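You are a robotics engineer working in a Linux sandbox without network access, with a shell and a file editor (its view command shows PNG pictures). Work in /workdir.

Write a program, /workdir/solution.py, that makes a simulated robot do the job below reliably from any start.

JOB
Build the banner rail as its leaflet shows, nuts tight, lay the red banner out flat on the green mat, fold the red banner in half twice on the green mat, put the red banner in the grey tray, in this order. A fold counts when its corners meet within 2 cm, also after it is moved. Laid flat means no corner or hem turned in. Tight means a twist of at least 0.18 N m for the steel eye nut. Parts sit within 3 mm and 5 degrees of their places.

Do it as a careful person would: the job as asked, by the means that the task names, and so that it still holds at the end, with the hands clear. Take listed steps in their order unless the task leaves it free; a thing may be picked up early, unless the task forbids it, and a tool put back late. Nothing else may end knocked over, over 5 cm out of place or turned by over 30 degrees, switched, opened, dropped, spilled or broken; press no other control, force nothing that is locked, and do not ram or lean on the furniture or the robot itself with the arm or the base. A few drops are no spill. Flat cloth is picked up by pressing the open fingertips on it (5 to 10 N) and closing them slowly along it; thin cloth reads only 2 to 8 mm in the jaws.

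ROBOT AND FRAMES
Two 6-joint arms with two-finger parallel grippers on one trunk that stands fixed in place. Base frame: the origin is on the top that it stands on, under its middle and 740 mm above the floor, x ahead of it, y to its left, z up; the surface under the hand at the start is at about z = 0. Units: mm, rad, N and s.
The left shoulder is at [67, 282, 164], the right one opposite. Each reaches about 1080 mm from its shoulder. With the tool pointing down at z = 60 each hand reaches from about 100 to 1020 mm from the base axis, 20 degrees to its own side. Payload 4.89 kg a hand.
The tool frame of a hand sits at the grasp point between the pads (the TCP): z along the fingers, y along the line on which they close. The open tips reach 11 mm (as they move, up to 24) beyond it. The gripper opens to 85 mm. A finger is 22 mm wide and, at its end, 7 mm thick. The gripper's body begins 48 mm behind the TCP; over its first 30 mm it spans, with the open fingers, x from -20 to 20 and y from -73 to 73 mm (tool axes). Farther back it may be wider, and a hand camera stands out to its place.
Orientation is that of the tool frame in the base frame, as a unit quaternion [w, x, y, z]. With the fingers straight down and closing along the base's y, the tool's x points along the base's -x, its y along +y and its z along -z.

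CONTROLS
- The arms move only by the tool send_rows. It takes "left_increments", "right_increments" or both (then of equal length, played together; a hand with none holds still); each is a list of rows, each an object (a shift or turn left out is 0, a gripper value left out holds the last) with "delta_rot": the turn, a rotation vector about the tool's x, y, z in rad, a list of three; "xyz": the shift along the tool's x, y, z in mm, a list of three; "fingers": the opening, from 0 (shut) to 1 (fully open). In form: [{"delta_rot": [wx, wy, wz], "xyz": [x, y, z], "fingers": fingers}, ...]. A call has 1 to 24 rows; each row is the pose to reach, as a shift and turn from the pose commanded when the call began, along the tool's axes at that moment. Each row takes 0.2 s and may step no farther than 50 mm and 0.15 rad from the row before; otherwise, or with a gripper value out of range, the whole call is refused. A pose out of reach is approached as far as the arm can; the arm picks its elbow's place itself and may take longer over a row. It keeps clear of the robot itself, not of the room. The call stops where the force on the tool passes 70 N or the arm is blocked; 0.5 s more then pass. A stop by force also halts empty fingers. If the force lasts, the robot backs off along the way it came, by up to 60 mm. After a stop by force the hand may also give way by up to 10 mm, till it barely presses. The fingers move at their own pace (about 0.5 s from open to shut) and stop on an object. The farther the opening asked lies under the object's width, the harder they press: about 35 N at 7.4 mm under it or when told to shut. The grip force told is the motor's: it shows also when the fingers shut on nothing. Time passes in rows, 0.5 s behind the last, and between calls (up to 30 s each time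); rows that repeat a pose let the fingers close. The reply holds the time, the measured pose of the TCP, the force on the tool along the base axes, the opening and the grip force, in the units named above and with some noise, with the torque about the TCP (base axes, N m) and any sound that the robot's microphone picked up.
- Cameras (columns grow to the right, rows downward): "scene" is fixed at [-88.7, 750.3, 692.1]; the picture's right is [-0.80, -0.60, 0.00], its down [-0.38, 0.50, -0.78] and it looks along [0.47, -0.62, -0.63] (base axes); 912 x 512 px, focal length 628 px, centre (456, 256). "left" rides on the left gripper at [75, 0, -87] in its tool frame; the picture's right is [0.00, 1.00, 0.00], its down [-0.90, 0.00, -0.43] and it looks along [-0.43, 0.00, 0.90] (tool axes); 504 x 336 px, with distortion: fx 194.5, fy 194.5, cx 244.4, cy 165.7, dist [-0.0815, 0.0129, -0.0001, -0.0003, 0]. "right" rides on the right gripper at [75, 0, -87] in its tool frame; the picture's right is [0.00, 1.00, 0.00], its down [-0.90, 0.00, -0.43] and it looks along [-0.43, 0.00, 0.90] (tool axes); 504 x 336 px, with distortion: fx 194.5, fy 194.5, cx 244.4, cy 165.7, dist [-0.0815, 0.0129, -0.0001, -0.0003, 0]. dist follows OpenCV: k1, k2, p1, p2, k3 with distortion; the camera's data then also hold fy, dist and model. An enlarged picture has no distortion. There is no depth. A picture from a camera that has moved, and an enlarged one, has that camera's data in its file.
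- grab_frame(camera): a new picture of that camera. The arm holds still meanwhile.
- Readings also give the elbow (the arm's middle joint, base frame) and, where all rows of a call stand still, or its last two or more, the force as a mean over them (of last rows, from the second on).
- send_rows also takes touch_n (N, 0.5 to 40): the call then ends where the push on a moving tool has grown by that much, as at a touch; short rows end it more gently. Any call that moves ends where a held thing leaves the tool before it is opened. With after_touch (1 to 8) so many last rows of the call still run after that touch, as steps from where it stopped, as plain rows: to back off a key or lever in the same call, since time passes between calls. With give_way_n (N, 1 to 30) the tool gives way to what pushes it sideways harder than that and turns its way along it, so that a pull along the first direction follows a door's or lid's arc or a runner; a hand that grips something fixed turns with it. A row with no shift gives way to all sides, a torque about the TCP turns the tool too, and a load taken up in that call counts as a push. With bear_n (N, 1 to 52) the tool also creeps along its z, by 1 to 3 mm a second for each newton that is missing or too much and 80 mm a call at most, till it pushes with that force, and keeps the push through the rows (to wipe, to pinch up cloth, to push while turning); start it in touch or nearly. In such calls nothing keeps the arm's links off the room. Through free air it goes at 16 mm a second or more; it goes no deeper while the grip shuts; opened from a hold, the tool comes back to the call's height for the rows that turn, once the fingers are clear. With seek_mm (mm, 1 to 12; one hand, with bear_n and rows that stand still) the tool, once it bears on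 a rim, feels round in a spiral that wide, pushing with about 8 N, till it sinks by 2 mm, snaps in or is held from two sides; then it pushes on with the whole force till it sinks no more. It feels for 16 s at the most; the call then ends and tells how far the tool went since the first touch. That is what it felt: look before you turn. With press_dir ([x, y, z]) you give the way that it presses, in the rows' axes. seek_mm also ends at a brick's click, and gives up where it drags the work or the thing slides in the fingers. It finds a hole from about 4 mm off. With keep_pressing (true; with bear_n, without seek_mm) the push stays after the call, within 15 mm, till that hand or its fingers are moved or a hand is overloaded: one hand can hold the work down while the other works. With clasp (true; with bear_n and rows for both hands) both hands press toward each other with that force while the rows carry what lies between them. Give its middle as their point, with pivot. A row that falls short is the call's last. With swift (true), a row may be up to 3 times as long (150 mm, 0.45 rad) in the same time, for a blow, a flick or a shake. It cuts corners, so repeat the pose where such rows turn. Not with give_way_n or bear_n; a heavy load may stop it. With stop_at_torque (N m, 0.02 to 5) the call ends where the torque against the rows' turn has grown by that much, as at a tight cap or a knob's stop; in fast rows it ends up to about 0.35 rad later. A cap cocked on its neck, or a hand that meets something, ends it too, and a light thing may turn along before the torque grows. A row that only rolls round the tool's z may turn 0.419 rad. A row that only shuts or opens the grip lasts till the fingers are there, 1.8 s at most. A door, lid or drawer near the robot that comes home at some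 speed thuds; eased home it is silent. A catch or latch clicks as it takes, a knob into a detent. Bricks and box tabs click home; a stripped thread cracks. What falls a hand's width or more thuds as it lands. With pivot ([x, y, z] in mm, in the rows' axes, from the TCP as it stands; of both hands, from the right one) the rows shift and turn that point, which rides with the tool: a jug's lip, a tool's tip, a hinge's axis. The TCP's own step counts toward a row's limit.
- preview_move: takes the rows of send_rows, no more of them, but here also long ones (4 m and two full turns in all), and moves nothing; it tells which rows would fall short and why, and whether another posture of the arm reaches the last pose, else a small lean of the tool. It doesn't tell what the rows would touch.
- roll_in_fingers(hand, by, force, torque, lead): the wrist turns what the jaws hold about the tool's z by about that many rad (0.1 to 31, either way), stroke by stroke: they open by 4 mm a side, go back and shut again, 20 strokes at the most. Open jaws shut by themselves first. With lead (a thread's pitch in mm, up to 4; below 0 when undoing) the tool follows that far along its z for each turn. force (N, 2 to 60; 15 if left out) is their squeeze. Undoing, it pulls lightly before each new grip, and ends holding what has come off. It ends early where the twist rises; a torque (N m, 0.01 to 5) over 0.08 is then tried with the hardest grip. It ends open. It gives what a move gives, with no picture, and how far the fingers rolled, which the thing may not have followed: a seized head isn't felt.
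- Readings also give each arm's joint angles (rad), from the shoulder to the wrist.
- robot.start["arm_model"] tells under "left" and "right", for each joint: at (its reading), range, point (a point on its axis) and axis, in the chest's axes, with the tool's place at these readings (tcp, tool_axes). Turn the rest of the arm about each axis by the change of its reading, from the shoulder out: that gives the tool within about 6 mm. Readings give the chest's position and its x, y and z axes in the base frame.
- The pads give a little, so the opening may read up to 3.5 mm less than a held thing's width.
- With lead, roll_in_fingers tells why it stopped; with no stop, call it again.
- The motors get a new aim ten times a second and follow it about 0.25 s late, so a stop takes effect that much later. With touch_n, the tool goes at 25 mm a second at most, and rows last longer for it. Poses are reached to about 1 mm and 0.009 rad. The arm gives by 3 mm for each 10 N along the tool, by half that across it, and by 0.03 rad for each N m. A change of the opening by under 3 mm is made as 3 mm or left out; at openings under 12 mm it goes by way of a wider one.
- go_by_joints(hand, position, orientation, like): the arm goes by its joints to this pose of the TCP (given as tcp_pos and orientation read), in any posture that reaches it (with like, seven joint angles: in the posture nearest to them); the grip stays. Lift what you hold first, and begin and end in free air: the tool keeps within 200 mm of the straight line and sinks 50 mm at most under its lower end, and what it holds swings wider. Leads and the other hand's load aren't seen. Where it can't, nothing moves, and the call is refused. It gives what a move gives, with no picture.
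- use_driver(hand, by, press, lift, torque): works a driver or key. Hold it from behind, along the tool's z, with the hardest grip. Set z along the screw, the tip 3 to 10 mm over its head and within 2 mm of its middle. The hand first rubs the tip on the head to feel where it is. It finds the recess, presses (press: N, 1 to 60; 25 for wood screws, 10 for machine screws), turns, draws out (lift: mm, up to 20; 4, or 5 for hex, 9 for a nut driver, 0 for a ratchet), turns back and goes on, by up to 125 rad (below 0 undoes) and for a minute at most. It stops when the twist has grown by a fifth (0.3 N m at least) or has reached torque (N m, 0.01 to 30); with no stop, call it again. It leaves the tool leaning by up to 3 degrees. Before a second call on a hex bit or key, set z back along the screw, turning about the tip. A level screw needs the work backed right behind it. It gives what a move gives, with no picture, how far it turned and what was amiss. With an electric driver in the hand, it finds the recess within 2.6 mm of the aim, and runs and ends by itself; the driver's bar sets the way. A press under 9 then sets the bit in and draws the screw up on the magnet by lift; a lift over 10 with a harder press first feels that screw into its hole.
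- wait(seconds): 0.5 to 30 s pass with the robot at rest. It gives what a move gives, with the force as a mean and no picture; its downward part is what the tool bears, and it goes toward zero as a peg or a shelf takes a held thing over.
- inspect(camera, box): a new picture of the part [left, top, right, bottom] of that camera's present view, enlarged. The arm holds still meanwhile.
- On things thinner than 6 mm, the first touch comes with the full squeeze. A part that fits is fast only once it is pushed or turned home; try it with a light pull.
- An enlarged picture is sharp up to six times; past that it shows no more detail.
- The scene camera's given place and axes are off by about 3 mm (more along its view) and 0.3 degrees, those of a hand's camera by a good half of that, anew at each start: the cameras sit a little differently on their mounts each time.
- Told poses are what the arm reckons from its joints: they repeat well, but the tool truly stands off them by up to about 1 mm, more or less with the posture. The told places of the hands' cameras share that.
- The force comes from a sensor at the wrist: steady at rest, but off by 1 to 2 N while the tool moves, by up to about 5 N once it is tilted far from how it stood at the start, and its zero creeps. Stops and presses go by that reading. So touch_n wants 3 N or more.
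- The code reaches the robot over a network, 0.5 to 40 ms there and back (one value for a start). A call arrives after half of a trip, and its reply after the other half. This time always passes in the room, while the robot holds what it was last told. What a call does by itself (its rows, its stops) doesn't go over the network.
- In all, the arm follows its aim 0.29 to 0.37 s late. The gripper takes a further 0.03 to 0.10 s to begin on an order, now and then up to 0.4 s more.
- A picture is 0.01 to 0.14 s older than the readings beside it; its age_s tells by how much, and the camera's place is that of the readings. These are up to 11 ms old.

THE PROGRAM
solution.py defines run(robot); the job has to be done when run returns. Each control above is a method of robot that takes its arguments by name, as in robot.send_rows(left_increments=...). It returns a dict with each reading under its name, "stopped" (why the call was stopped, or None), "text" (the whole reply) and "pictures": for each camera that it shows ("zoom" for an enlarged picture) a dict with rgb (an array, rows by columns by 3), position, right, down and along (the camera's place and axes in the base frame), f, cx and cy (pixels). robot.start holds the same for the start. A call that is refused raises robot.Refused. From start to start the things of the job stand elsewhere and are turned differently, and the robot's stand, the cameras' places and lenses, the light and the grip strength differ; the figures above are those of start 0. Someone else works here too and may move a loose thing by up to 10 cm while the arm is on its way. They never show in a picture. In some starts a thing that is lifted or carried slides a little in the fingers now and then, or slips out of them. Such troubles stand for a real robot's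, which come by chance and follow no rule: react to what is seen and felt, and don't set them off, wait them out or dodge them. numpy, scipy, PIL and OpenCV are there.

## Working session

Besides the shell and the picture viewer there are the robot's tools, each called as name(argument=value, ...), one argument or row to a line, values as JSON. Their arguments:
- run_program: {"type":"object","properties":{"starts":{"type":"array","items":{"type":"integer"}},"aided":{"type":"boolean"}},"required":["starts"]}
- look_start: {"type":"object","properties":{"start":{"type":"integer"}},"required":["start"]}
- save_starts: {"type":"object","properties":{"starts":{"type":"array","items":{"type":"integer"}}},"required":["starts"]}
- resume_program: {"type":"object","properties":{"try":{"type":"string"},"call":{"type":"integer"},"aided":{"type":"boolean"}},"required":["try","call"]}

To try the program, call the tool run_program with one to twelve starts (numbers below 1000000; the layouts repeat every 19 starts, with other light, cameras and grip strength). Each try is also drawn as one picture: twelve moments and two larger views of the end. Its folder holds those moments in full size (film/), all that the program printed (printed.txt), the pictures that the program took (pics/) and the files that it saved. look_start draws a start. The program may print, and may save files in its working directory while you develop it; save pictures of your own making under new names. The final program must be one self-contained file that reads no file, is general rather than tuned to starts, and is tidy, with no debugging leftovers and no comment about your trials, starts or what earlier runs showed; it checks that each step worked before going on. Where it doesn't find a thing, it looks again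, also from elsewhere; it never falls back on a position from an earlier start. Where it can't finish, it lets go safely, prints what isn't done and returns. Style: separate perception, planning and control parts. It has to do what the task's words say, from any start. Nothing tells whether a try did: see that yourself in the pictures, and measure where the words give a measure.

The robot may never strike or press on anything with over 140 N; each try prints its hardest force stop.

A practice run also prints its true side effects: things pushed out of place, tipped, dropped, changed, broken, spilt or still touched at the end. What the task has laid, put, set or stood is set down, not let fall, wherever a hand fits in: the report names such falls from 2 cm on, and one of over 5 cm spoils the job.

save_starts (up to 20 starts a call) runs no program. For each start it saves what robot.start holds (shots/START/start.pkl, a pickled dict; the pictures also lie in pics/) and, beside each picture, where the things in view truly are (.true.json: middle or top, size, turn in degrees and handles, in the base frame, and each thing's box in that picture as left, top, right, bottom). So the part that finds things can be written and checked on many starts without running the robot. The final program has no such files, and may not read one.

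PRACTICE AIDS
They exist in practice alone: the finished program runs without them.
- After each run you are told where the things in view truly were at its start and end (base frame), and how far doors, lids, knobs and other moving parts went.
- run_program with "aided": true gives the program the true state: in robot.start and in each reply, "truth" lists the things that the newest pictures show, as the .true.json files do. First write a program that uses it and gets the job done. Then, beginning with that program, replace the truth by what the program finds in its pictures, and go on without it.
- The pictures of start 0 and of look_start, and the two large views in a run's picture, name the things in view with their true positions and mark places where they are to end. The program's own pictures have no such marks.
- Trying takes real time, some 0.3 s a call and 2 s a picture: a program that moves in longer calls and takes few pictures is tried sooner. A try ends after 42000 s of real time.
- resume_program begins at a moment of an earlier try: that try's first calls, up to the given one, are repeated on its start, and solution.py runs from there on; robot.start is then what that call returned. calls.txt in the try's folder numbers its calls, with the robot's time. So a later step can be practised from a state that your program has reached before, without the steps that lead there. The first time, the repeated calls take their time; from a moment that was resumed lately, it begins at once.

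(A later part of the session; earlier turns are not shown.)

```bash
cd /workdir && cat src/10_geometry.py src/45_pinches.py src/50_arms.py
```

```text
import math
from collections import namedtuple

import cv2
import numpy as np
from scipy import ndimage, optimize
from scipy.spatial.transform import Rotation

# ======================================================================================
# Geometry
# ======================================================================================

UP = np.array([0.0, 0.0, 1.0])
TOOL_DOWN = np.diag([-1.0, 1.0, -1.0])
HANDS = ("left", "right")


class Failed(Exception):
    """A step of the job cannot be completed."""


class Mishap(Exception):
    """An attempt went wrong; another one may succeed."""


def vec(*values):
    return np.array(values, float)


def unit(v):
    v = np.asarray(v, float)
    return v / max(np.linalg.norm(v), 1e-9)


def norm(v):
    return float(np.linalg.norm(v))


def at_height(p, z):
    return vec(p[0], p[1], z)


def heading(v):
    return math.atan2(v[1], v[0])


def direction(angle):
    return vec(math.cos(angle), math.sin(angle))


def across(v):
    return vec(-v[1], v[0])


def wrap(angle, period=2 * math.pi):
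    return (angle + period / 2) % period - period / 2


def turn(rotvec):
    return Rotation.from_rotvec(rotvec).as_matrix()


def rotvec_of(matrix):
    return Rotation.from_matrix(matrix).as_rotvec()


def tool(yaw=0.0, pitch=0.0):
    """Tool axes, fingers down. The camera faces along yaw; pitch > 0 leans the hand that way."""
    return turn([0, 0, yaw]) @ turn([0, pitch, 0]) @ TOOL_DOWN


def other(hand):
    return "right" if hand == "left" else "left"


# The arms: base axes, the side on which the wrist is set off, and link lengths.
ARM_BASE = {"left": vec(60, 420), "right": vec(60, -420)}
WRIST_SIDE = {"left": -1.0, "right": 1.0}
WRIST_OFFSET, WRIST_TO_TCP = 133.0, 242.0


def finger_reach(opening):
    """How far the fingertips stand beyond the TCP."""
    return 24.0 - 13.0 * (opening / 85.0) ** 2.5


def arm_heading(hand, position, axes=TOOL_DOWN):
    """The direction in which the arm's plane points when its hand has this pose."""
    wrist = (position - WRIST_TO_TCP * axes[:, 2])[:2] - ARM_BASE[hand]
    return heading(wrist) - WRIST_SIDE[hand] * math.asin(min(1.0, WRIST_OFFSET / norm(wrist)))


def split_yaw(axes):
    """Returns yaw and lean (a rotation vector) with axes = Rz(yaw) turn(lean) TOOL_DOWN."""
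    _, _, z, w = Rotation.from_matrix(axes @ TOOL_DOWN).as_quat()
    yaw = wrap(2 * math.atan2(z, w))
    return yaw, rotvec_of(turn([0, 0, -yaw]) @ axes @ TOOL_DOWN)


def wrist_roll(hand, position, axes):
    return wrap(split_yaw(axes)[0] - arm_heading(hand, position, axes))


def swing_path(hand, start, end, count=12):
    """Poses between two poses that circle the arm's base and keep the wrist within its range."""
    ends = []
    for p, r in (start, end):
        offset = p[:2] - ARM_BASE[hand]
        bearing = wrap(heading(offset) + WRIST_SIDE[hand] * 0.6) - WRIST_SIDE[hand] * 0.6
        facing = bearing + wrap(arm_heading(hand, p, r) - bearing)
        ends.append(np.r_[bearing, norm(offset), p[2], facing + wrist_roll(hand, p, r), split_yaw(r)[1]])
    poses = []
    for k in range(1, count + 1):
        v = ends[0] + (ends[1] - ends[0]) * k / count
        poses.append((at_height(ARM_BASE[hand] + v[1] * direction(v[0]), v[2]),
                      turn([0, 0, v[3]]) @ turn(v[4:]) @ TOOL_DOWN))
    return poses


def leveled(axes):
    return tool(split_yaw(axes)[0])

# ======================================================================================
# Planning: where to pinch the banner and how to bring it down
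# ======================================================================================

TIP_REACH = finger_reach(0)
NEAREST_REACH = 195.0
SIDE = {"left": 1.0, "right": -1.0}


class Pinch:
    """Where open jaws are set on the cloth; inward runs from the outer finger to the inner one.

    The hand first moves inward by lead, and as the jaws close by drift times half the opening: with 1 the
    inner finger stays put. The cloth that is to be pulled taut leaves the jaws at the angle slant from inward.
    """

    def __init__(self, hand, spot, inward, yaw, axes, opening, drift):
        self.hand, self.spot, self.inward, self.yaw, self.axes = hand, np.asarray(spot, float), inward, yaw, axes
        self.opening, self.drift, self.lead, self.slant = opening, drift, 0.0, 0.0

    def pull_along(self, way):
        self.slant = wrap(heading(way) - heading(self.inward))

    def turn_to_partner(self, mat):
        """Turns so that the pull runs along the mat toward the other hand; returns the angle turned by."""
        change = wrap(ahead_of(mat) - self.slant) - self.yaw
        self.yaw, self.inward = self.yaw + change, direction(heading(self.inward) + change)
        return change


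def on_mat(mat, ahead, left):
    return mat.point(left, -ahead)


def ahead_of(mat):
    return mat.angle - math.pi / 2


def by_tips(tips, axes):
    """The pose at which the shut fingertips are at this point."""
    return tips - TIP_REACH * axes[:, 2], axes


def in_reach(hand, tips, axes):
    """A pose in the air; near its own base the hand has to lean away from it."""
    away = heading(tips[:2] - ARM_BASE[hand])
    for lean in np.arange(0, 0.9, 0.02):
        pose = by_tips(tips, leaned(axes, away, lean))
        if norm((pose[0] - WRIST_TO_TCP * pose[1][:, 2])[:2] - ARM_BASE[hand]) > 278:
            break
    return pose


def aloft(hand, tips, yaw):
    return in_reach(hand, tips, tool(yaw))


def stance(hand, spots, yaw, opening, scene, lean=0.0):
    """Axes with which both fingertips can stand on each spot, leaning as little off lean as can be; or None."""
    for change in (0, 0.12, -0.12, 0.24, -0.24, 0.36, -0.36, 0.48, -0.48, 0.6, -0.6):
        poses = [by_tips(at_height(spot, MAT_TOP), tool(yaw, lean + change)) for spot in spots]
        if all(reach_margin(hand, *pose) > 4 and norm(pose[0][:2] - ARM_BASE[hand]) > NEAREST_REACH
               and scene.hand_room(*pose, opening) > 8 and abs(wrist_roll(hand, *pose)) < 2.9 for pose in poses):
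            return poses[0][1]
    return None


def pinch_at(hand, spot, inward, scene, opening=44.0, drift=1.0):
    """A pinch whose inner finger is the one that normally faces the other hand, or None if out of reach."""
    for way in heading(inward) + vec(0, 0.13, -0.13, 0.26, -0.26):
        yaw = way + SIDE[hand] * math.pi / 2
        axes = stance(hand, [spot, spot + direction(way) * drift * opening / 2], yaw, opening, scene)
        if axes is not None:
            facing = arm_heading(hand, at_height(spot, 0), axes)
            return Pinch(hand, spot, direction(way), facing + wrap(yaw - facing), axes, opening, drift)
    return None


def leg_pinch(hand, cloth, tip, legs, scene, further=0.0):
    """A pinch that closes along a hem beside a tip, on the first of these legs that is in reach."""
    for leg in legs:
        spot = tip.xy + leg.along * (40 + further + np.clip(1.4 * tip.gap - 20, 0, 25)) + leg.normal * 10
        depth = np.mean(cloth.depth([spot + leg.along * step for step in (-10, 0, 26)]))
        pinch = pinch_at(hand, spot + leg.normal * np.clip(10 - depth, -6, 8), leg.along, scene)
        if pinch:
            return pinch
    return None


def corner_pinches(cloth, scene, bunch=None):
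    """Pinches for the right hand, each with the face that it holds; the likeliest right-handed corner first.

    Tips near the bunch, a place where a pinch took several layers, come last.
    """
    options = []
    for tip in cloth.tips():
        pinch = leg_pinch("right", cloth, tip, [leg for leg in tip.legs[::-1] if leg.length > 0], scene)
        if pinch:
            pinch.pull_along(tip.inward)
            jut = min(norm(tip.xy - cloth.centre), 170)
            bunched = bunch is not None and norm(pinch.spot - bunch) < 100
            options.append((cornerness(tip) + jut / 25 + 2 * cloth.handedness(tip) - 10 * bunched, pinch, tip.front))
    return [option[1:] for option in sorted(options, key=lambda option: -option[0])]


def heap_pinch(hand, cloth, scene):
    """A wide pinch as near to the middle of the cloth as is in reach, or None."""
    depths = np.where(cloth.mask, cloth.depths, 0)
    while depths.max() > 8:
        spot = cloth.plan.xy[np.unravel_index(depths.argmax(), depths.shape)]
        for angle in (1.6, 0.8, 2.4, 0.0, 3.1):
            pinch = pinch_at(hand, spot, direction(angle), scene, 70.0, 0.0)
            if pinch:
                return pinch
        depths[np.linalg.norm(cloth.plan.xy - spot, axis=-1) < 35] = 0
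    return None


def leg_toward(tip, point, agreement):
    """The straight edge of a tip that runs toward a point, or None."""
    leg = max(tip.legs, key=lambda leg: leg.along @ (point - tip.xy))
    return leg if leg.length >= 54 and leg.along @ unit(point - tip.xy) > agreement else None


def long_hems(cloth, mat):
    """Pairs of corners, left and right, with a long hem between them, each with the side it lies on (1: far)."""
    corners, hems = [tip for tip in cloth.tips() if cornerness(tip) > 0.8], []
    for a in corners:
        for b in corners:
            span = b.xy - a.xy
            if -span @ mat.basis[0] > 0.6 * norm(span) and -40 < norm(span) - BANNER_SIZE[0] < 25:
                legs = leg_toward(a, b.xy, 0.93), leg_toward(b, a.xy, 0.93)
                if all(legs) and legs[0].normal @ legs[1].normal > 0:
                    hems.append((a, b, -np.sign(legs[0].normal @ across(span))))
    return hems


def descent(depth, run):
    """How far on and how high the fingertips go to draw out cloth that hangs by depth, its hem trailing at once."""
    return [(0.0, depth + 14), (18.0, depth - 4), (50.0, depth - 24), (run - 22, 28.0)]


def fold_pinches(ends, insets, leans, opening, scene):
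    """Pinches at both ends of a line, closing across it; all but the opening are given for left and right."""
    pinches = []
    for hand, end, opposite, inset, lean in zip(HANDS, ends, ends[::-1], insets, leans):
        inward = unit(opposite - end)
        yaw = heading(inward if lean < 0 else -inward)
        axes = stance(hand, [end + inward * inset], yaw, opening, scene, lean)
        if axes is None:
            return None
        pinches.append(Pinch(hand, end + inward * inset, across(inward), yaw, axes, opening, 0.0))
    return pinches


def spine_pinch(sheet, scene, opening=56.0, lead=10.0):
    """A pinch over the middle of the last fold, which faces the robot or the right; None if out of reach."""
    ends = max(((sheet.corners[k - 1], sheet.corners[k]) for k in range(4) if sheet.sides[k] > sheet.sides.mean()),
               key=lambda ends: across(ends[1] - ends[0]).sum())
    inward = across(unit(ends[1] - ends[0]))
    pinch = pinch_at("right", np.mean(ends, 0) + inward * (opening / 2 - lead - 3), inward, scene, opening)
    if pinch:
        pinch.lead = lead
    return pinch


# ======================================================================================
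# Planning: sliding the open banner over the mat
# ======================================================================================

# Fingertips that press on the cloth at spot and move by shift.
Slide = namedtuple("Slide", "hand spot shift axes opening")


def slide_between(hands, start, end, scene, opening=30.0):
    """A slide for the first of these hands that reaches both places, or None."""
    for hand in hands:
        for yaw in ahead_of(scene.mat) - SIDE[hand] * vec(0, 1.57, 0.8, -0.8, -1.57):
            axes = stance(hand, [start, end], yaw, opening, scene)
            if axes is not None:
                return Slide(hand, start, end - start, axes, opening)
    return None


def scrape_slides(sheet, index, scene):
    """Two slides that take a corner which is turned under out past the mat's edge and back, so that it catches there."""
    corner, ear = sheet.corners[index], 1.41 * sheet.gaps[index]
    hands = HANDS if index < 2 else HANDS[::-1]
    for behind, beside in ((index ^ 1, 3 - index), (3 - index, index ^ 1)):
        out, inward = unit(corner - sheet.corners[behind]), unit(sheet.corners[beside] - corner)
        steps = np.arange(0, 200, 2.0)
        track = corner + steps[:, None] * out
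        past, free = scene.mat.outside(track), np.logical_and.accumulate(scene.ground_room(track) > -4)
        usable = free & (past > ear + 8) & (past < ear + 22)
        if usable.any():
            shift = out * steps[usable].max()
            near, far = corner - out * (ear + 30) + inward * 40, sheet.corners[behind] + shift + out * 45 + inward * 35
            slides = [slide_between(hands, near, near + shift, scene), slide_between(hands, far, far - shift - 5 * out, scene)]
            if all(slides):
                return slides
    return None


def wrists_apart(left, right):
    """Whether two hands that slide together keep clear of each other."""
    return all(norm(at_height(left.spot - right.spot + share * (left.shift - right.shift), 0)
                    - (WRIST_TO_TCP + TIP_REACH) * (left.axes[:, 2] - right.axes[:, 2])) > 195 for share in (0, 1))


def stretch_slides(sheet, scene, avoid):
    """The side to pull, and slides for both hands that draw it out from the opposite one and keep all on the mat."""
    options = []
    for side in range(4):
        a, b, c, d = np.roll(sheet.corners, 1 - side, 0)
        along, (length, depth) = unit(c - d), np.roll(BANNER_SIZE, side)
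        out = -across(along)
        for pull in range(6, 140, 12):
            ends = [(c + d) / 2 + out * (pull + depth) + along * way * length / 2 for way in (-1, 1)]
            overhang = scene.mat.outside(ends + [c + out * pull, d + out * pull]).max()
            cost = (abs(norm(c - d) - length) + sheet.dents[side - 2] + 3 * max(0.0, overhang + 6) + 0.1 * pull
                    + 10 * (side % 2) + 15 * (side == avoid))
            insets = [26 * (along - out), -26 * (along + out)]
            moves = [(corner + inset, end + inset) for corner, end, inset in zip((a, b), ends, insets)]
            options.append((cost, side, sorted(moves, key=lambda move: -move[0] @ (0.5, 1))))
    for _, side, moves in sorted(options, key=lambda option: option[0])[:20]:
        slides = [slide_between([hand], *move, scene) for hand, move in zip(HANDS, moves)]
        if all(slides) and wrists_apart(*slides):
            return side, slides
    return None, None

# ======================================================================================
# Control: the two arms
# ======================================================================================

class Arms:
    """Moves the hands to poses in the base frame and keeps the newest readings."""

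    ROWS = 24
    GIVE = 0.4  # mm for each newton along the tool

    def __init__(self, robot):
        self.robot = robot
        self.state = robot.start
        self.leaflet = None
        self.aim = {hand: (self.position(hand), self.axes(hand)) for hand in HANDS}

    def call(self, control, **arguments):
        try:
            reply = getattr(self.robot, control)(**arguments)
        except self.robot.Refused as refusal:
            raise Mishap(f"the robot refused {control}: {refusal}") from refusal
        if "left_tcp_pos" in reply:
            self.state = reply
        return reply

    def position(self, hand):
        return np.array(self.state[hand + "_tcp_pos"], float)

    def axes(self, hand):
        w, x, y, z = self.state[hand + "_orientation"]
        return Rotation.from_quat([x, y, z, w]).as_matrix()

    def width(self, hand):
        return float(self.state[hand + "_width"])

    def force(self, hand):
        return np.array(self.state.get(hand + "_mean force", self.state[hand + "_ft_force"]), float)

    def joints(self, hand):
        return np.array(self.state[hand + "_joint angles"], float)

    def rows(self, hand, poses):
        """The rows for poses (position, axes, opening or None), counted from the commanded pose."""
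        p0, r0 = self.aim[hand]
        return [{"xyz": (r0.T @ (p - p0)).tolist(), "delta_rot": rotvec_of(r0.T @ r).tolist(),
                 **({} if opening is None else {"fingers": float(np.clip(opening / 85.0, 0, 1))})}
                for p, r, opening in poses]

    def note_aim(self, hand, asked, stopped, pressing):
        """Keeps track of the commanded pose, which stops and presses move away from the pose asked."""
        (p, r), force = (self.position(hand), self.axes(hand)), self.force(hand)
        if stopped or norm(p - asked[0]) > 2.5 + self.GIVE * norm(force) + 100 * pressing:
            asked = (p, r)
        if pressing:
            self.aim[hand] = (asked[0] + r[:, 2] * ((p - self.GIVE * force - asked[0]) @ r[:, 2]), asked[1])
        else:
            trust = 0.25 * (norm(force) < 2.5)
            self.aim[hand] = (asked[0] + trust * (p - asked[0]), asked[1] @ turn(trust * rotvec_of(asked[1].T @ r)))

    def play(self, tracks, **options):
        """Runs equally long lists of (position, axes, opening or None), one pose a row."""
        for first in range(0, len(next(iter(tracks.values()))), self.ROWS):
            parts = {hand: poses[first:first + self.ROWS] for hand, poses in tracks.items()}
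            reply = self.call("send_rows", **{hand + "_increments": self.rows(hand, poses)
                                              for hand, poses in parts.items()}, **options)
            for hand, poses in parts.items():
                self.note_aim(hand, poses[-1], reply["stopped"], "bear_n" in options)
            if reply["stopped"] or any(norm(self.aim[hand][0] - poses[-1][0]) > 2 for hand, poses in parts.items()):
                break
        return reply

    def follow(self, stages, step=48.0, swing=0.145, **options):
        """Passes through stages, each {hand: (position, axes, opening)}; None keeps a value."""
        hands = [hand for hand in HANDS if any(hand in stage for stage in stages)]
        now = dict(self.aim)
        tracks = {hand: [] for hand in hands}
        for stage in stages:
            legs = {}
            for hand in hands:
                p0, r0 = now[hand]
                p, r, opening = (tuple(stage.get(hand, ())) + (None,) * 3)[:3]
                now[hand] = (p0 if p is None else np.asarray(p, float), r0 if r is None else r)
                legs[hand] = (p0, r0, now[hand][0] - p0, rotvec_of(r0.T @ now[hand][1]), opening)
            pace = stage.get("step", step)
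            count = max([stage.get("rows", 1)] + [
                math.ceil(max(norm(leg[2]) / pace, norm(leg[3]) / swing) - 1e-6) for leg in legs.values()])
            for hand, (p0, r0, shift, rotation, opening) in legs.items():
                tracks[hand] += [(p0 + shift * k / count, r0 @ turn(rotation * k / count), opening)
                                 for k in range(1, count + 1)]
        if max([step] + [stage.get("step", 0) for stage in stages]) > 50 or swing > 0.15:
            options["swift"] = True
        return self.play(tracks, **options)

    def move(self, hand, position=None, axes=None, opening=None, **options):
        return self.follow([{hand: (position, axes, opening)}], **options)

    def shift(self, hand, offset, opening=None, **options):
        return self.move(hand, self.aim[hand][0] + offset, None, opening, **options)

    def roll(self, hand, angle, pace, **options):
        """Turns a hand about its own axis, by pace a row."""
        (p, r), count = self.aim[hand], max(2, math.ceil(abs(angle) / pace))
        return self.play({hand: [(p, r @ turn(UP * angle * k / count), None) for k in range(1, count + 1)]}, **options)

    def route(self, hand, goal, clearance):
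        return plan_route(hand, self.aim[hand], goal, clearance, self.leaflet)

    def travel(self, goals, clearance=140.0, step=90.0, swing=0.3, opening=None):
        """Takes hands to {hand: (position, axes)} in arcs, no lower than clearance on the way."""
        routes = {hand: self.route(hand, goal, clearance) for hand, goal in goals.items()}
        costs = {hand: np.cumsum([0.0] + [
            max(norm(b[0] - a[0]) / step, norm(rotvec_of(a[1].T @ b[1])) / swing, 1e-4)
            for a, b in zip(route, route[1:])]) for hand, route in routes.items()}
        count = math.ceil(max(cost[-1] for cost in costs.values()) + 0.8)
        shares = np.cumsum([0.6] + [1.0] * (count - 2) + [0.6])[:count]
        tracks = {}
        for hand, route in routes.items():
            marks = np.interp(shares / shares[-1] * costs[hand][-1], costs[hand], np.arange(len(route)))
            tracks[hand] = []
            for mark in marks:
                k = min(int(mark), len(route) - 2)
                (p0, r0), (p1, r1), part = route[k], route[k + 1], mark - k
                tracks[hand].append((p0 + (p1 - p0) * part, r0 @ turn(rotvec_of(r0.T @ r1) * part), opening))
        self.play(tracks, **({"swift": True} if step > 48 or swing > 0.145 else {}))
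        for hand, goal in goals.items():
            self.expect_at(hand, goal[0])

    def expect_at(self, hand, position, tolerance=10.0):
        if norm(self.position(hand) - position) > tolerance:
            raise Mishap(f"the {hand} hand did not get where it was sent")

    def can_follow(self, hand, poses):
        rows = self.rows(hand, [(p, r, None) for p, r in poses])
        return self.call("preview_move", **{hand + "_increments": rows})["text"].startswith("every row")
```

```bash
cd /workdir && cat src/30_banner.py src/52_eyes.py src/80_run.py
```

```text
# ======================================================================================
# Perception: the banner
# ======================================================================================

BANNER_SIZE, BANNER_TOP = vec(434, 275), 4.5
OUTLINE_STEP = 2.0
EAR_GAP = 8.5
BORDER_INSET = 17.0
# Stretches of the outline (from, to, allowed miss) in which a straight edge is sought beside a tip.
EDGE_FITS = ((8, 80, 2.6), (26, 90, 2.2), (8, 80, 4.0), (8, 54, 2.2), (6, 34, 2.0))
BLUNT_FITS = ((26, 90, 2.6), (44, 108, 2.6))

# An edge that leaves a tip: its direction, its normal into the cloth, how far it runs straight,
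# and whether the border printed on the banner's front runs beside it.
Leg = namedtuple("Leg", "along normal length bordered")
# A place where the outline juts out. If it has two straight legs, xy is where they meet and gap how far
# the cloth stays from there. The first leg lies clockwise of the second; front tells which face is up.
Tip = namedtuple("Tip", "xy angle inward legs gap front")


def redness(rgb):
    logs = np.log(rgb.astype(np.float32) + 4)
    return logs[..., 0] - logs[..., 1]


def fit_line(points):
    """A point on the best line, its direction from the first point to the last, and the worst miss."""
    middle = points.mean(0)
    along = np.linalg.svd(points - middle, full_matrices=False)[2][0]
    along = along * np.sign(along @ (points[-1] - points[0]))
    return middle, along, float(np.abs((points - middle) @ across(along)).max())


def meet(a, u, b, v):
    return a + u * ((b - a) @ across(v)) / (u @ across(v))


class Cloth:
    """The banner seen from above: its mask in a plan and its outline, counterclockwise."""

    def __init__(self, plan, mask):
        self.plan, self.mask, self.redness = plan, mask, redness(plan.rgb)
        green = plan.seen & (plan.colours()[0] < -0.4)
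        self.front_redness = (np.median(self.redness[green]) if green.sum() > 100 else -0.4) + 1.41
        self.area, self.centre = mask.sum() * plan.pitch ** 2, plan.xy[mask].mean(0)
        self.cut_off = bool((morph(mask, cv2.MORPH_DILATE, 2) & ~np.pad(plan.seen[1:-1, 1:-1], 1)).any())
        self.depths = (ndimage.distance_transform_edt(mask) - ndimage.distance_transform_edt(~mask)) * plan.pitch
        ring = max(cv2.findContours(mask.astype(np.uint8), cv2.RETR_EXTERNAL, cv2.CHAIN_APPROX_NONE)[0], key=len)
        ring = ndimage.gaussian_filter1d(plan.point(ring[::-1, 0]), 1.0, axis=0, mode="wrap")
        lengths = np.r_[0, np.cumsum(np.linalg.norm(np.diff(ring, axis=0), axis=1))]
        marks = np.arange(0, lengths[-1], OUTLINE_STEP)
        self.outline = np.stack([np.interp(marks, lengths, ring[:, k]) for k in (0, 1)], 1)

    def depth(self, points):
        """How far the points lie within the outline; below 0 outside."""
        return self.sample(self.depths, np.atleast_2d(points))

    def stretch(self, index, start, end):
        """The outline from start to end millimetres on from a point of it."""
        steps = np.arange(start, end + np.sign(end - start), np.sign(end - start) * OUTLINE_STEP) / OUTLINE_STEP
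        return self.outline[(index + steps.astype(int)) % len(self.outline)]

    def sample(self, image, points):
        return ndimage.map_coordinates(image, np.moveaxis(self.plan.pixel(points), -1, 0)[::-1], order=1, mode="nearest")

    def straight_run(self, index, way, fits):
        """A point on the straight edge that leaves a point of the outline, its direction and its length."""
        for start, end, slack in fits:
            point, along, miss = fit_line(self.stretch(index, way * start, way * end))
            if miss < slack:
                return point, along, end
        return point, along, 0

    def leg(self, xy, along, normal, length):
        steps = np.arange(26, np.clip(length, 34, 64), 3.0)[:, None, None]
        insets = (BORDER_INSET + np.arange(-5, 6, 1.0))[None, :, None]
        paleness = -self.sample(self.redness, xy + along * steps + normal * insets)
        beside = -self.sample(self.redness, xy + along * steps[:, 0] + normal * 7)
        return Leg(along, normal, length, bool(np.mean(paleness.max(1) - beside > 0.3) > 0.7))

    def tip_at(self, index):
        xy, gap = self.outline[index], 0.0
        close, beyond = ([self.straight_run(index, way, fits) for way in (1, -1)] for fits in (EDGE_FITS, BLUNT_FITS))
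        for runs, skew, farthest in ((close, 0.3, 32), ((close[0], beyond[1]), 0.25, 45), ((beyond[0], close[1]), 0.25, 45),
                                     (close, 0.6, 32)):
            (a, u, length_u), (b, v, length_v) = runs
            angle = (heading(v) - heading(u)) % (2 * math.pi)
            if min(length_u, length_v) > 0 and abs(angle - math.pi / 2) < skew and norm(meet(a, u, b, v) - xy) < farthest:
                xy = meet(a, u, b, v)
                gap = self.distance_to(xy)
                break
        near = self.mask & (np.linalg.norm(self.plan.xy - xy, axis=-1) < 60 + gap)
        legs = (self.leg(xy, u, across(u), length_u), self.leg(xy, v, -across(v), length_v))
        front = np.percentile(self.redness[near & (self.depths > 1)], 65) > self.front_redness
        return Tip(xy, angle, unit(self.plan.xy[near].mean(0) - xy), legs, gap, bool(front))

    def tips(self):
        back, ahead = (np.roll(self.outline, shift, 0) - self.outline for shift in (13, -13))
        angles = (np.arctan2(back[:, 1], back[:, 0]) - np.arctan2(ahead[:, 1], ahead[:, 0])) % (2 * math.pi)
        sharpest = (angles == ndimage.minimum_filter1d(angles, 33, mode="wrap")) & (angles < 2.6)
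        tips = []
        for tip in sorted(map(self.tip_at, np.flatnonzero(sharpest)), key=cornerness, reverse=True):
            if all(norm(tip.xy - better.xy) > 15 for better in tips):
                tips.append(tip)
        return tips

    def distance_to(self, xy):
        return float(np.linalg.norm(self.outline - xy, axis=1).min())

    def handedness(self, tip):
        """1 if a long hem seems to leave a tip as its second leg, -1 if as its first, else 0."""
        steps = np.arange(50, 470, 10.0)
        first, second = (10 * np.cumprod(self.depth(tip.xy + 12 * leg.normal + steps[:, None] * leg.along) > -0.06 * steps).sum()
                         for leg in tip.legs)
        return int(np.sign(second - first)) if max(first, second) > 280 else 0


def cornerness(tip):
    """How surely a tip is one of the banner's own corners, lying open: above 2 it can be trusted."""
    shorter, longer = sorted(leg.length for leg in tip.legs)
    borders = sum(leg.bordered for leg in tip.legs)
    score = 1.0 + min(shorter, 60) / 40 - (longer < 54) - tip.gap / 25 - max(0.0, abs(tip.angle - math.pi / 2) - 0.12) / 0.2
    return max(score, -1.0) + ((-2.0, -1.0, 2.0)[borders] if tip.front or borders else 0.0)


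def find_cloth(view, mat, centre, half, pitch=1.5, z=BANNER_TOP):
    """The banner within half of centre, or None."""
    plan = Plan(view, centre, half, z, pitch)
    red = plan.seen & (plan.colours()[0] > 0.3)
    rgb = cv2.GaussianBlur(plan.rgb, (0, 0), 0.7)
    on_mat = plan.seen & (mat.outside(plan.xy) < -4) & ((redness(rgb) > 0.0) | (warmth(rgb) > 0.5))
    mask = morph(red, cv2.MORPH_CLOSE, 4 / pitch) | (on_mat & morph(red, cv2.MORPH_DILATE, 30 / pitch))
    mask = largest(ndimage.binary_fill_holes(morph(mask, cv2.MORPH_OPEN, 1)))
    return Cloth(plan, mask) if mask.sum() * pitch ** 2 > 600 else None


class Sheet:
    """Four straight edges fitted to a cloth: corners far left, near left, near right and far right.

    Side k ends at corner k. A corner's gap is the cloth missing there, a side's dent how much it wavers.
    """

    def __init__(self, cloth, mat):
        box = box_round(cloth.plan, cloth.mask)
        frame = Box(box.xy, mat.angle + wrap(box.angle - mat.angle, math.pi / 2), (0, 0))
        local, self.cloth, self.dents, lines = frame.local(cloth.outline), cloth, [], []
        half = np.ptp(local, axis=0) / 2
        for axis, sign in ((1, -1), (0, 1), (1, 1), (0, -1)):
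            along, out = local[:, 1 - axis], sign * local[:, axis]
            edge = (out > 0.3 * half[axis]) & (np.abs(along) < max(half[1 - axis] - 32, 0.5 * half[1 - axis]))
            points = cloth.outline[edge if edge.sum() > 5 else out > 0].astype(np.float32)
            dx, dy, x, y = cv2.fitLine(points, cv2.DIST_HUBER, 2.0, 0.01, 0.01).ravel()
            lines.append((vec(x, y), vec(dx, dy)))
            self.dents.append(float(np.ptp((points - (x, y)) @ vec(-dy, dx))))
        self.corners = np.array([meet(*lines[k], *lines[(k + 1) % 4]) for k in range(4)])
        self.gaps = [self.gap_at(corner) for corner in self.corners]
        self.sides = np.linalg.norm(np.roll(self.corners, 1, 0) - self.corners, axis=1)
        self.skew = abs(norm(self.corners[0] - self.corners[2]) - norm(self.corners[1] - self.corners[3]))

    def gap_at(self, corner):
        cloth = self.cloth
        tip = cloth.tip_at(np.linalg.norm(cloth.outline - corner - 20 * unit(corner - cloth.centre), axis=1).argmin())
        return min(cloth.distance_to(corner), tip.gap or math.inf)

    def matches(self, size, slack, gap, dent):
        """Whether it is a rectangle of this size (far side first), within these limits."""
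        return (np.abs(self.sides - np.tile(size, 2)).max() < slack and self.skew < 2 * slack
                and max(self.gaps) < gap and max(self.dents) < dent)

    def lies_on(self, box, margin=4.0):
        return box.outside(self.corners).max() < margin

    def is_open(self):
        return self.matches(BANNER_SIZE, 42, 27, 26)

    def is_flat(self):
        return self.matches(BANNER_SIZE, 9, EAR_GAP, 9.5)

    def is_halved(self):
        return self.matches(BANNER_SIZE * (0.5, 1) + 1, 13, 12, 14)

    def is_quartered(self):
        size = BANNER_SIZE / 2 + (2, 0)
        return self.matches(size, 17, 16, 16) or self.matches(size[::-1], 17, 16, 16)


# ======================================================================================
# Perception: the tray
# ======================================================================================

TRAY_SIZE, TRAY_RIM, TRAY_FLOOR = vec(322, 222), 36.0, 4.0


def beside(mat):
    """Where the search for the tray begins."""
    return Box(mat.point(-430), mat.angle - math.pi / 2, TRAY_SIZE)


def find_tray(view, guess, half):
    """The tray within half of a guessed one, or None; what the picture leaves open stays as guessed."""
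    plan = Plan(view, guess.xy, half + 220, TRAY_RIM, 4.0)
    hues, grey, light = plan.colours()
    plain = np.abs(hues) < 0.25
    known = view.shows(view.project(np.dstack([plan.xy, np.full(hues.shape, TRAY_RIM)])), past_fingers=True)
    tray, ground = plain & (grey > 0.6) & (light > -0.15), (hues < -0.4) | (plain & (grey < 0.35) & (light > -0.6))
    evidence = (known * (1.0 * tray - ground)).astype(np.float32)
    cut = np.ceil(np.ones(2) * half / plan.pitch).astype(int)
    best = (-math.inf,)
    for turned in np.arange(-0.7, 0.71, 0.035):
        box = Box(guess.xy, guess.angle + turned, TRAY_SIZE)
        edges = [at_height(box.point(*(TRAY_SIZE / 2 - inset) * (i, j)), z)
                 for i in (-1, 1) for j in (-1, 1) for inset, z in ((0, TRAY_RIM), (6, 0.0))]
        pattern = cv2.fillConvexPoly(np.zeros(hues.shape, np.float32), cv2.convexHull(plan.cast(edges)), 1)
        scores = cv2.matchTemplate(evidence, pattern[cut[1]:-cut[1], cut[0]:-cut[0]], cv2.TM_CCORR)
        shifts = (np.stack(np.meshgrid(*map(np.arange, scores.shape[::-1])), -1) - cut) * plan.pitch
        scores = scores - 1.5 * np.linalg.norm(shifts, axis=-1) - 150 * abs(turned)
        best = max(best, (scores.max(), turned, *((peak(scores) - cut) * plan.pitch)))
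    found = Box(guess.xy + best[2:], guess.angle + best[1], TRAY_SIZE)
    within = evidence[found.outside(plan.xy) < 0]
    return found if (within > 0).sum() > 0.2 * within.size and (within < 0).sum() < 0.06 * within.size else None

# ======================================================================================
# Control: looking round
# ======================================================================================

class Eyes:
    """Takes pictures with the hand cameras."""

    def __init__(self, arms):
        self.arms = arms
        self.mount = {hand: np.zeros(6) for hand in HANDS}
        self.sample = {hand: (self.whole(hand), arms.position(hand), arms.axes(hand)) for hand in HANDS}

    def whole(self, hand):
        return View(self.arms.call("grab_frame", camera=hand)["pictures"][hand], self.mount[hand])

    def pixels_of(self, hand, points):
        """Where points lie in the hand camera's present view."""
        view, position, axes = self.sample[hand]
        return view.project((points - self.arms.position(hand)) @ self.arms.axes(hand) @ axes.T + position)

    def enlarge(self, hand, points):
        pixels = self.pixels_of(hand, np.array(points, float))
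        size = np.array(self.sample[hand][0].rgb.shape[1::-1])
        low = np.clip(pixels.min(0), 0, size - 40)
        high = np.clip(pixels.max(0), low + 30, size)
        picture = self.arms.call("inspect", camera=hand, box=[*low.tolist(), *high.tolist()])["pictures"]["zoom"]
        return View(picture, self.mount[hand])

    def area(self, hand, centre, half, z=0.0):
        return self.enlarge(hand, [at_height(centre + half * vec(i, j), z) for i in (-1, 1) for j in (-1, 1)])

    def spot(self, hand, point, radius):
        return self.enlarge(hand, circle(point, UP, radius, radius / 2)[:, :3])


PART_RADII = {"flat spacer": 9.0, "tipped spacer": 11.0, "lying nut": 20.0, "standing nut": 15.0}


class Scene:
    """What has been seen on the table; posts are the tops of mounted nuts, missed the grasps that failed."""

    def __init__(self):
        self.mat = self.rail = self.strip = self.leaflet = self.tray = self.overview = None
        self.parts, self.posts, self.missed = [], [], []

    def floor_at(self, xy):
        return MAT_TOP if self.mat.outside(xy) < 0 else 0.0

    def covered(self):
        """The ground that the rail in its cradle and the loose strip take up."""
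        boxes = [Box(self.rail.xy, self.rail.angle, RAIL_SIZE + (16, 16))] if self.rail else []
        return boxes + ([Box(self.strip.xy, self.strip.angle, STRIP_SIZE)] if self.strip else [])

    def hand_room(self, position, axes, opening):
        """How far a hand that stands on the table stays from the leaflet, the finished rail and the tray's rim."""
        body, tips = (position + points @ axes.T for points in (HAND_CORNERS, fingertip_corners(opening + 16)))
        gaps = [leaflet_clearance(self.leaflet, position, axes), body[:, 2].min() - MAT_TOP]
        if self.rail:
            cradle = self.covered()[0]
            gaps += [np.maximum(cradle.outside(body), body[:, 2] - 85).min(), cradle.outside(tips).min()]
        if self.tray:
            gaps += [np.maximum(self.tray.outside(body), body[:, 2] - TRAY_RIM).min() - 4,
                     max(self.tray.outside(tips).min(), -self.tray.outside(tips).max() - 4)]
        return min(gaps)

    def ground_room(self, points):
        """How far points on the table lie from what stands round the mat."""
        boxes = self.covered() + [box for box in (self.leaflet, self.tray) if box]
        return np.min([box.outside(points) for box in boxes], 0)

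    def rail_is_clear_of(self, part):
        return self.rail is None or self.rail.outside(part.xy) > 0

    def room_at(self, points, wanted):
        """How far the points are from all things but the wanted one."""
        gaps = [box.outside(points).min() for box in self.covered() if norm(box.xy - wanted.xy) > 10]
        gaps += [np.linalg.norm(points[:, :2] - part.xy, axis=1).min() - PART_RADII[part.kind]
                 for part in self.parts if norm(part.xy - wanted.xy) > 15]
        return min(gaps, default=100.0)

    def forget(self, xy):
        self.parts = [part for part in self.parts if norm(part.xy - xy) > 22]

    def note(self, part):
        self.forget(part.xy)
        self.parts.append(part)

    def free_spot(self, size):
        """A bare box on the mat, as near to the rail as can be; its long side lies across the mat."""
        plan = Plan(self.overview, self.mat.xy, MAT_SIZE / 2, MAT_TOP, 3.0, self.mat.angle)
        taken = plan.xy[morph(plan.colours()[0] > 0.2, cv2.MORPH_OPEN, 1)]
        taken = np.vstack([taken.reshape(-1, 2)] + [part.xy for part in self.parts])
        spots = []
        for along in np.arange(-220, 221, 20):
            for side in (0, 40, -40, 80, -80) if size[0] < 150 else (0,):
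                box = Box(self.mat.point(along, side), self.mat.angle - math.pi / 2, size)
                room = min([30.0, *box.outside(taken)])
                reach = min(reach_margin(hand, at_height(box.xy, 30), TOOL_DOWN) for hand in HANDS)
                spots.append((norm(box.xy - self.rail.xy) - 20 * room - 5 * min(reach, 40), box))
        return min(spots, key=lambda spot: spot[0])[1]


# ======================================================================================
# The job
# ======================================================================================

def let_go_safely(bench, banner):
    """Sets down whatever is held and lifts the hands clear."""
    try:
        if bench.held:
            bench.recover()
        elif bench.scene.mat:
            banner.fingers.recover()
    except (Mishap, Failed) as trouble:
        print("the hands are not clear:", trouble)


def run(robot):
    arms, scene = Arms(robot), Scene()
    eyes = Eyes(arms)
    bench, banner = Bench(arms, eyes, scene), BannerJob(arms, eyes, scene)
    undone = "the rail, and laying out, folding and putting away the banner"
    try:
        bench.overview()
        RailBuilder(arms, eyes, scene, bench).build()
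        undone = "the banner is not folded in the tray"
        banner.do()
    except (Mishap, Failed) as trouble:
        let_go_safely(bench, banner)
        print(f"not done: {undone} ({trouble})")
    else:
        print("done: the rail is built and the banner lies folded in the tray")
```

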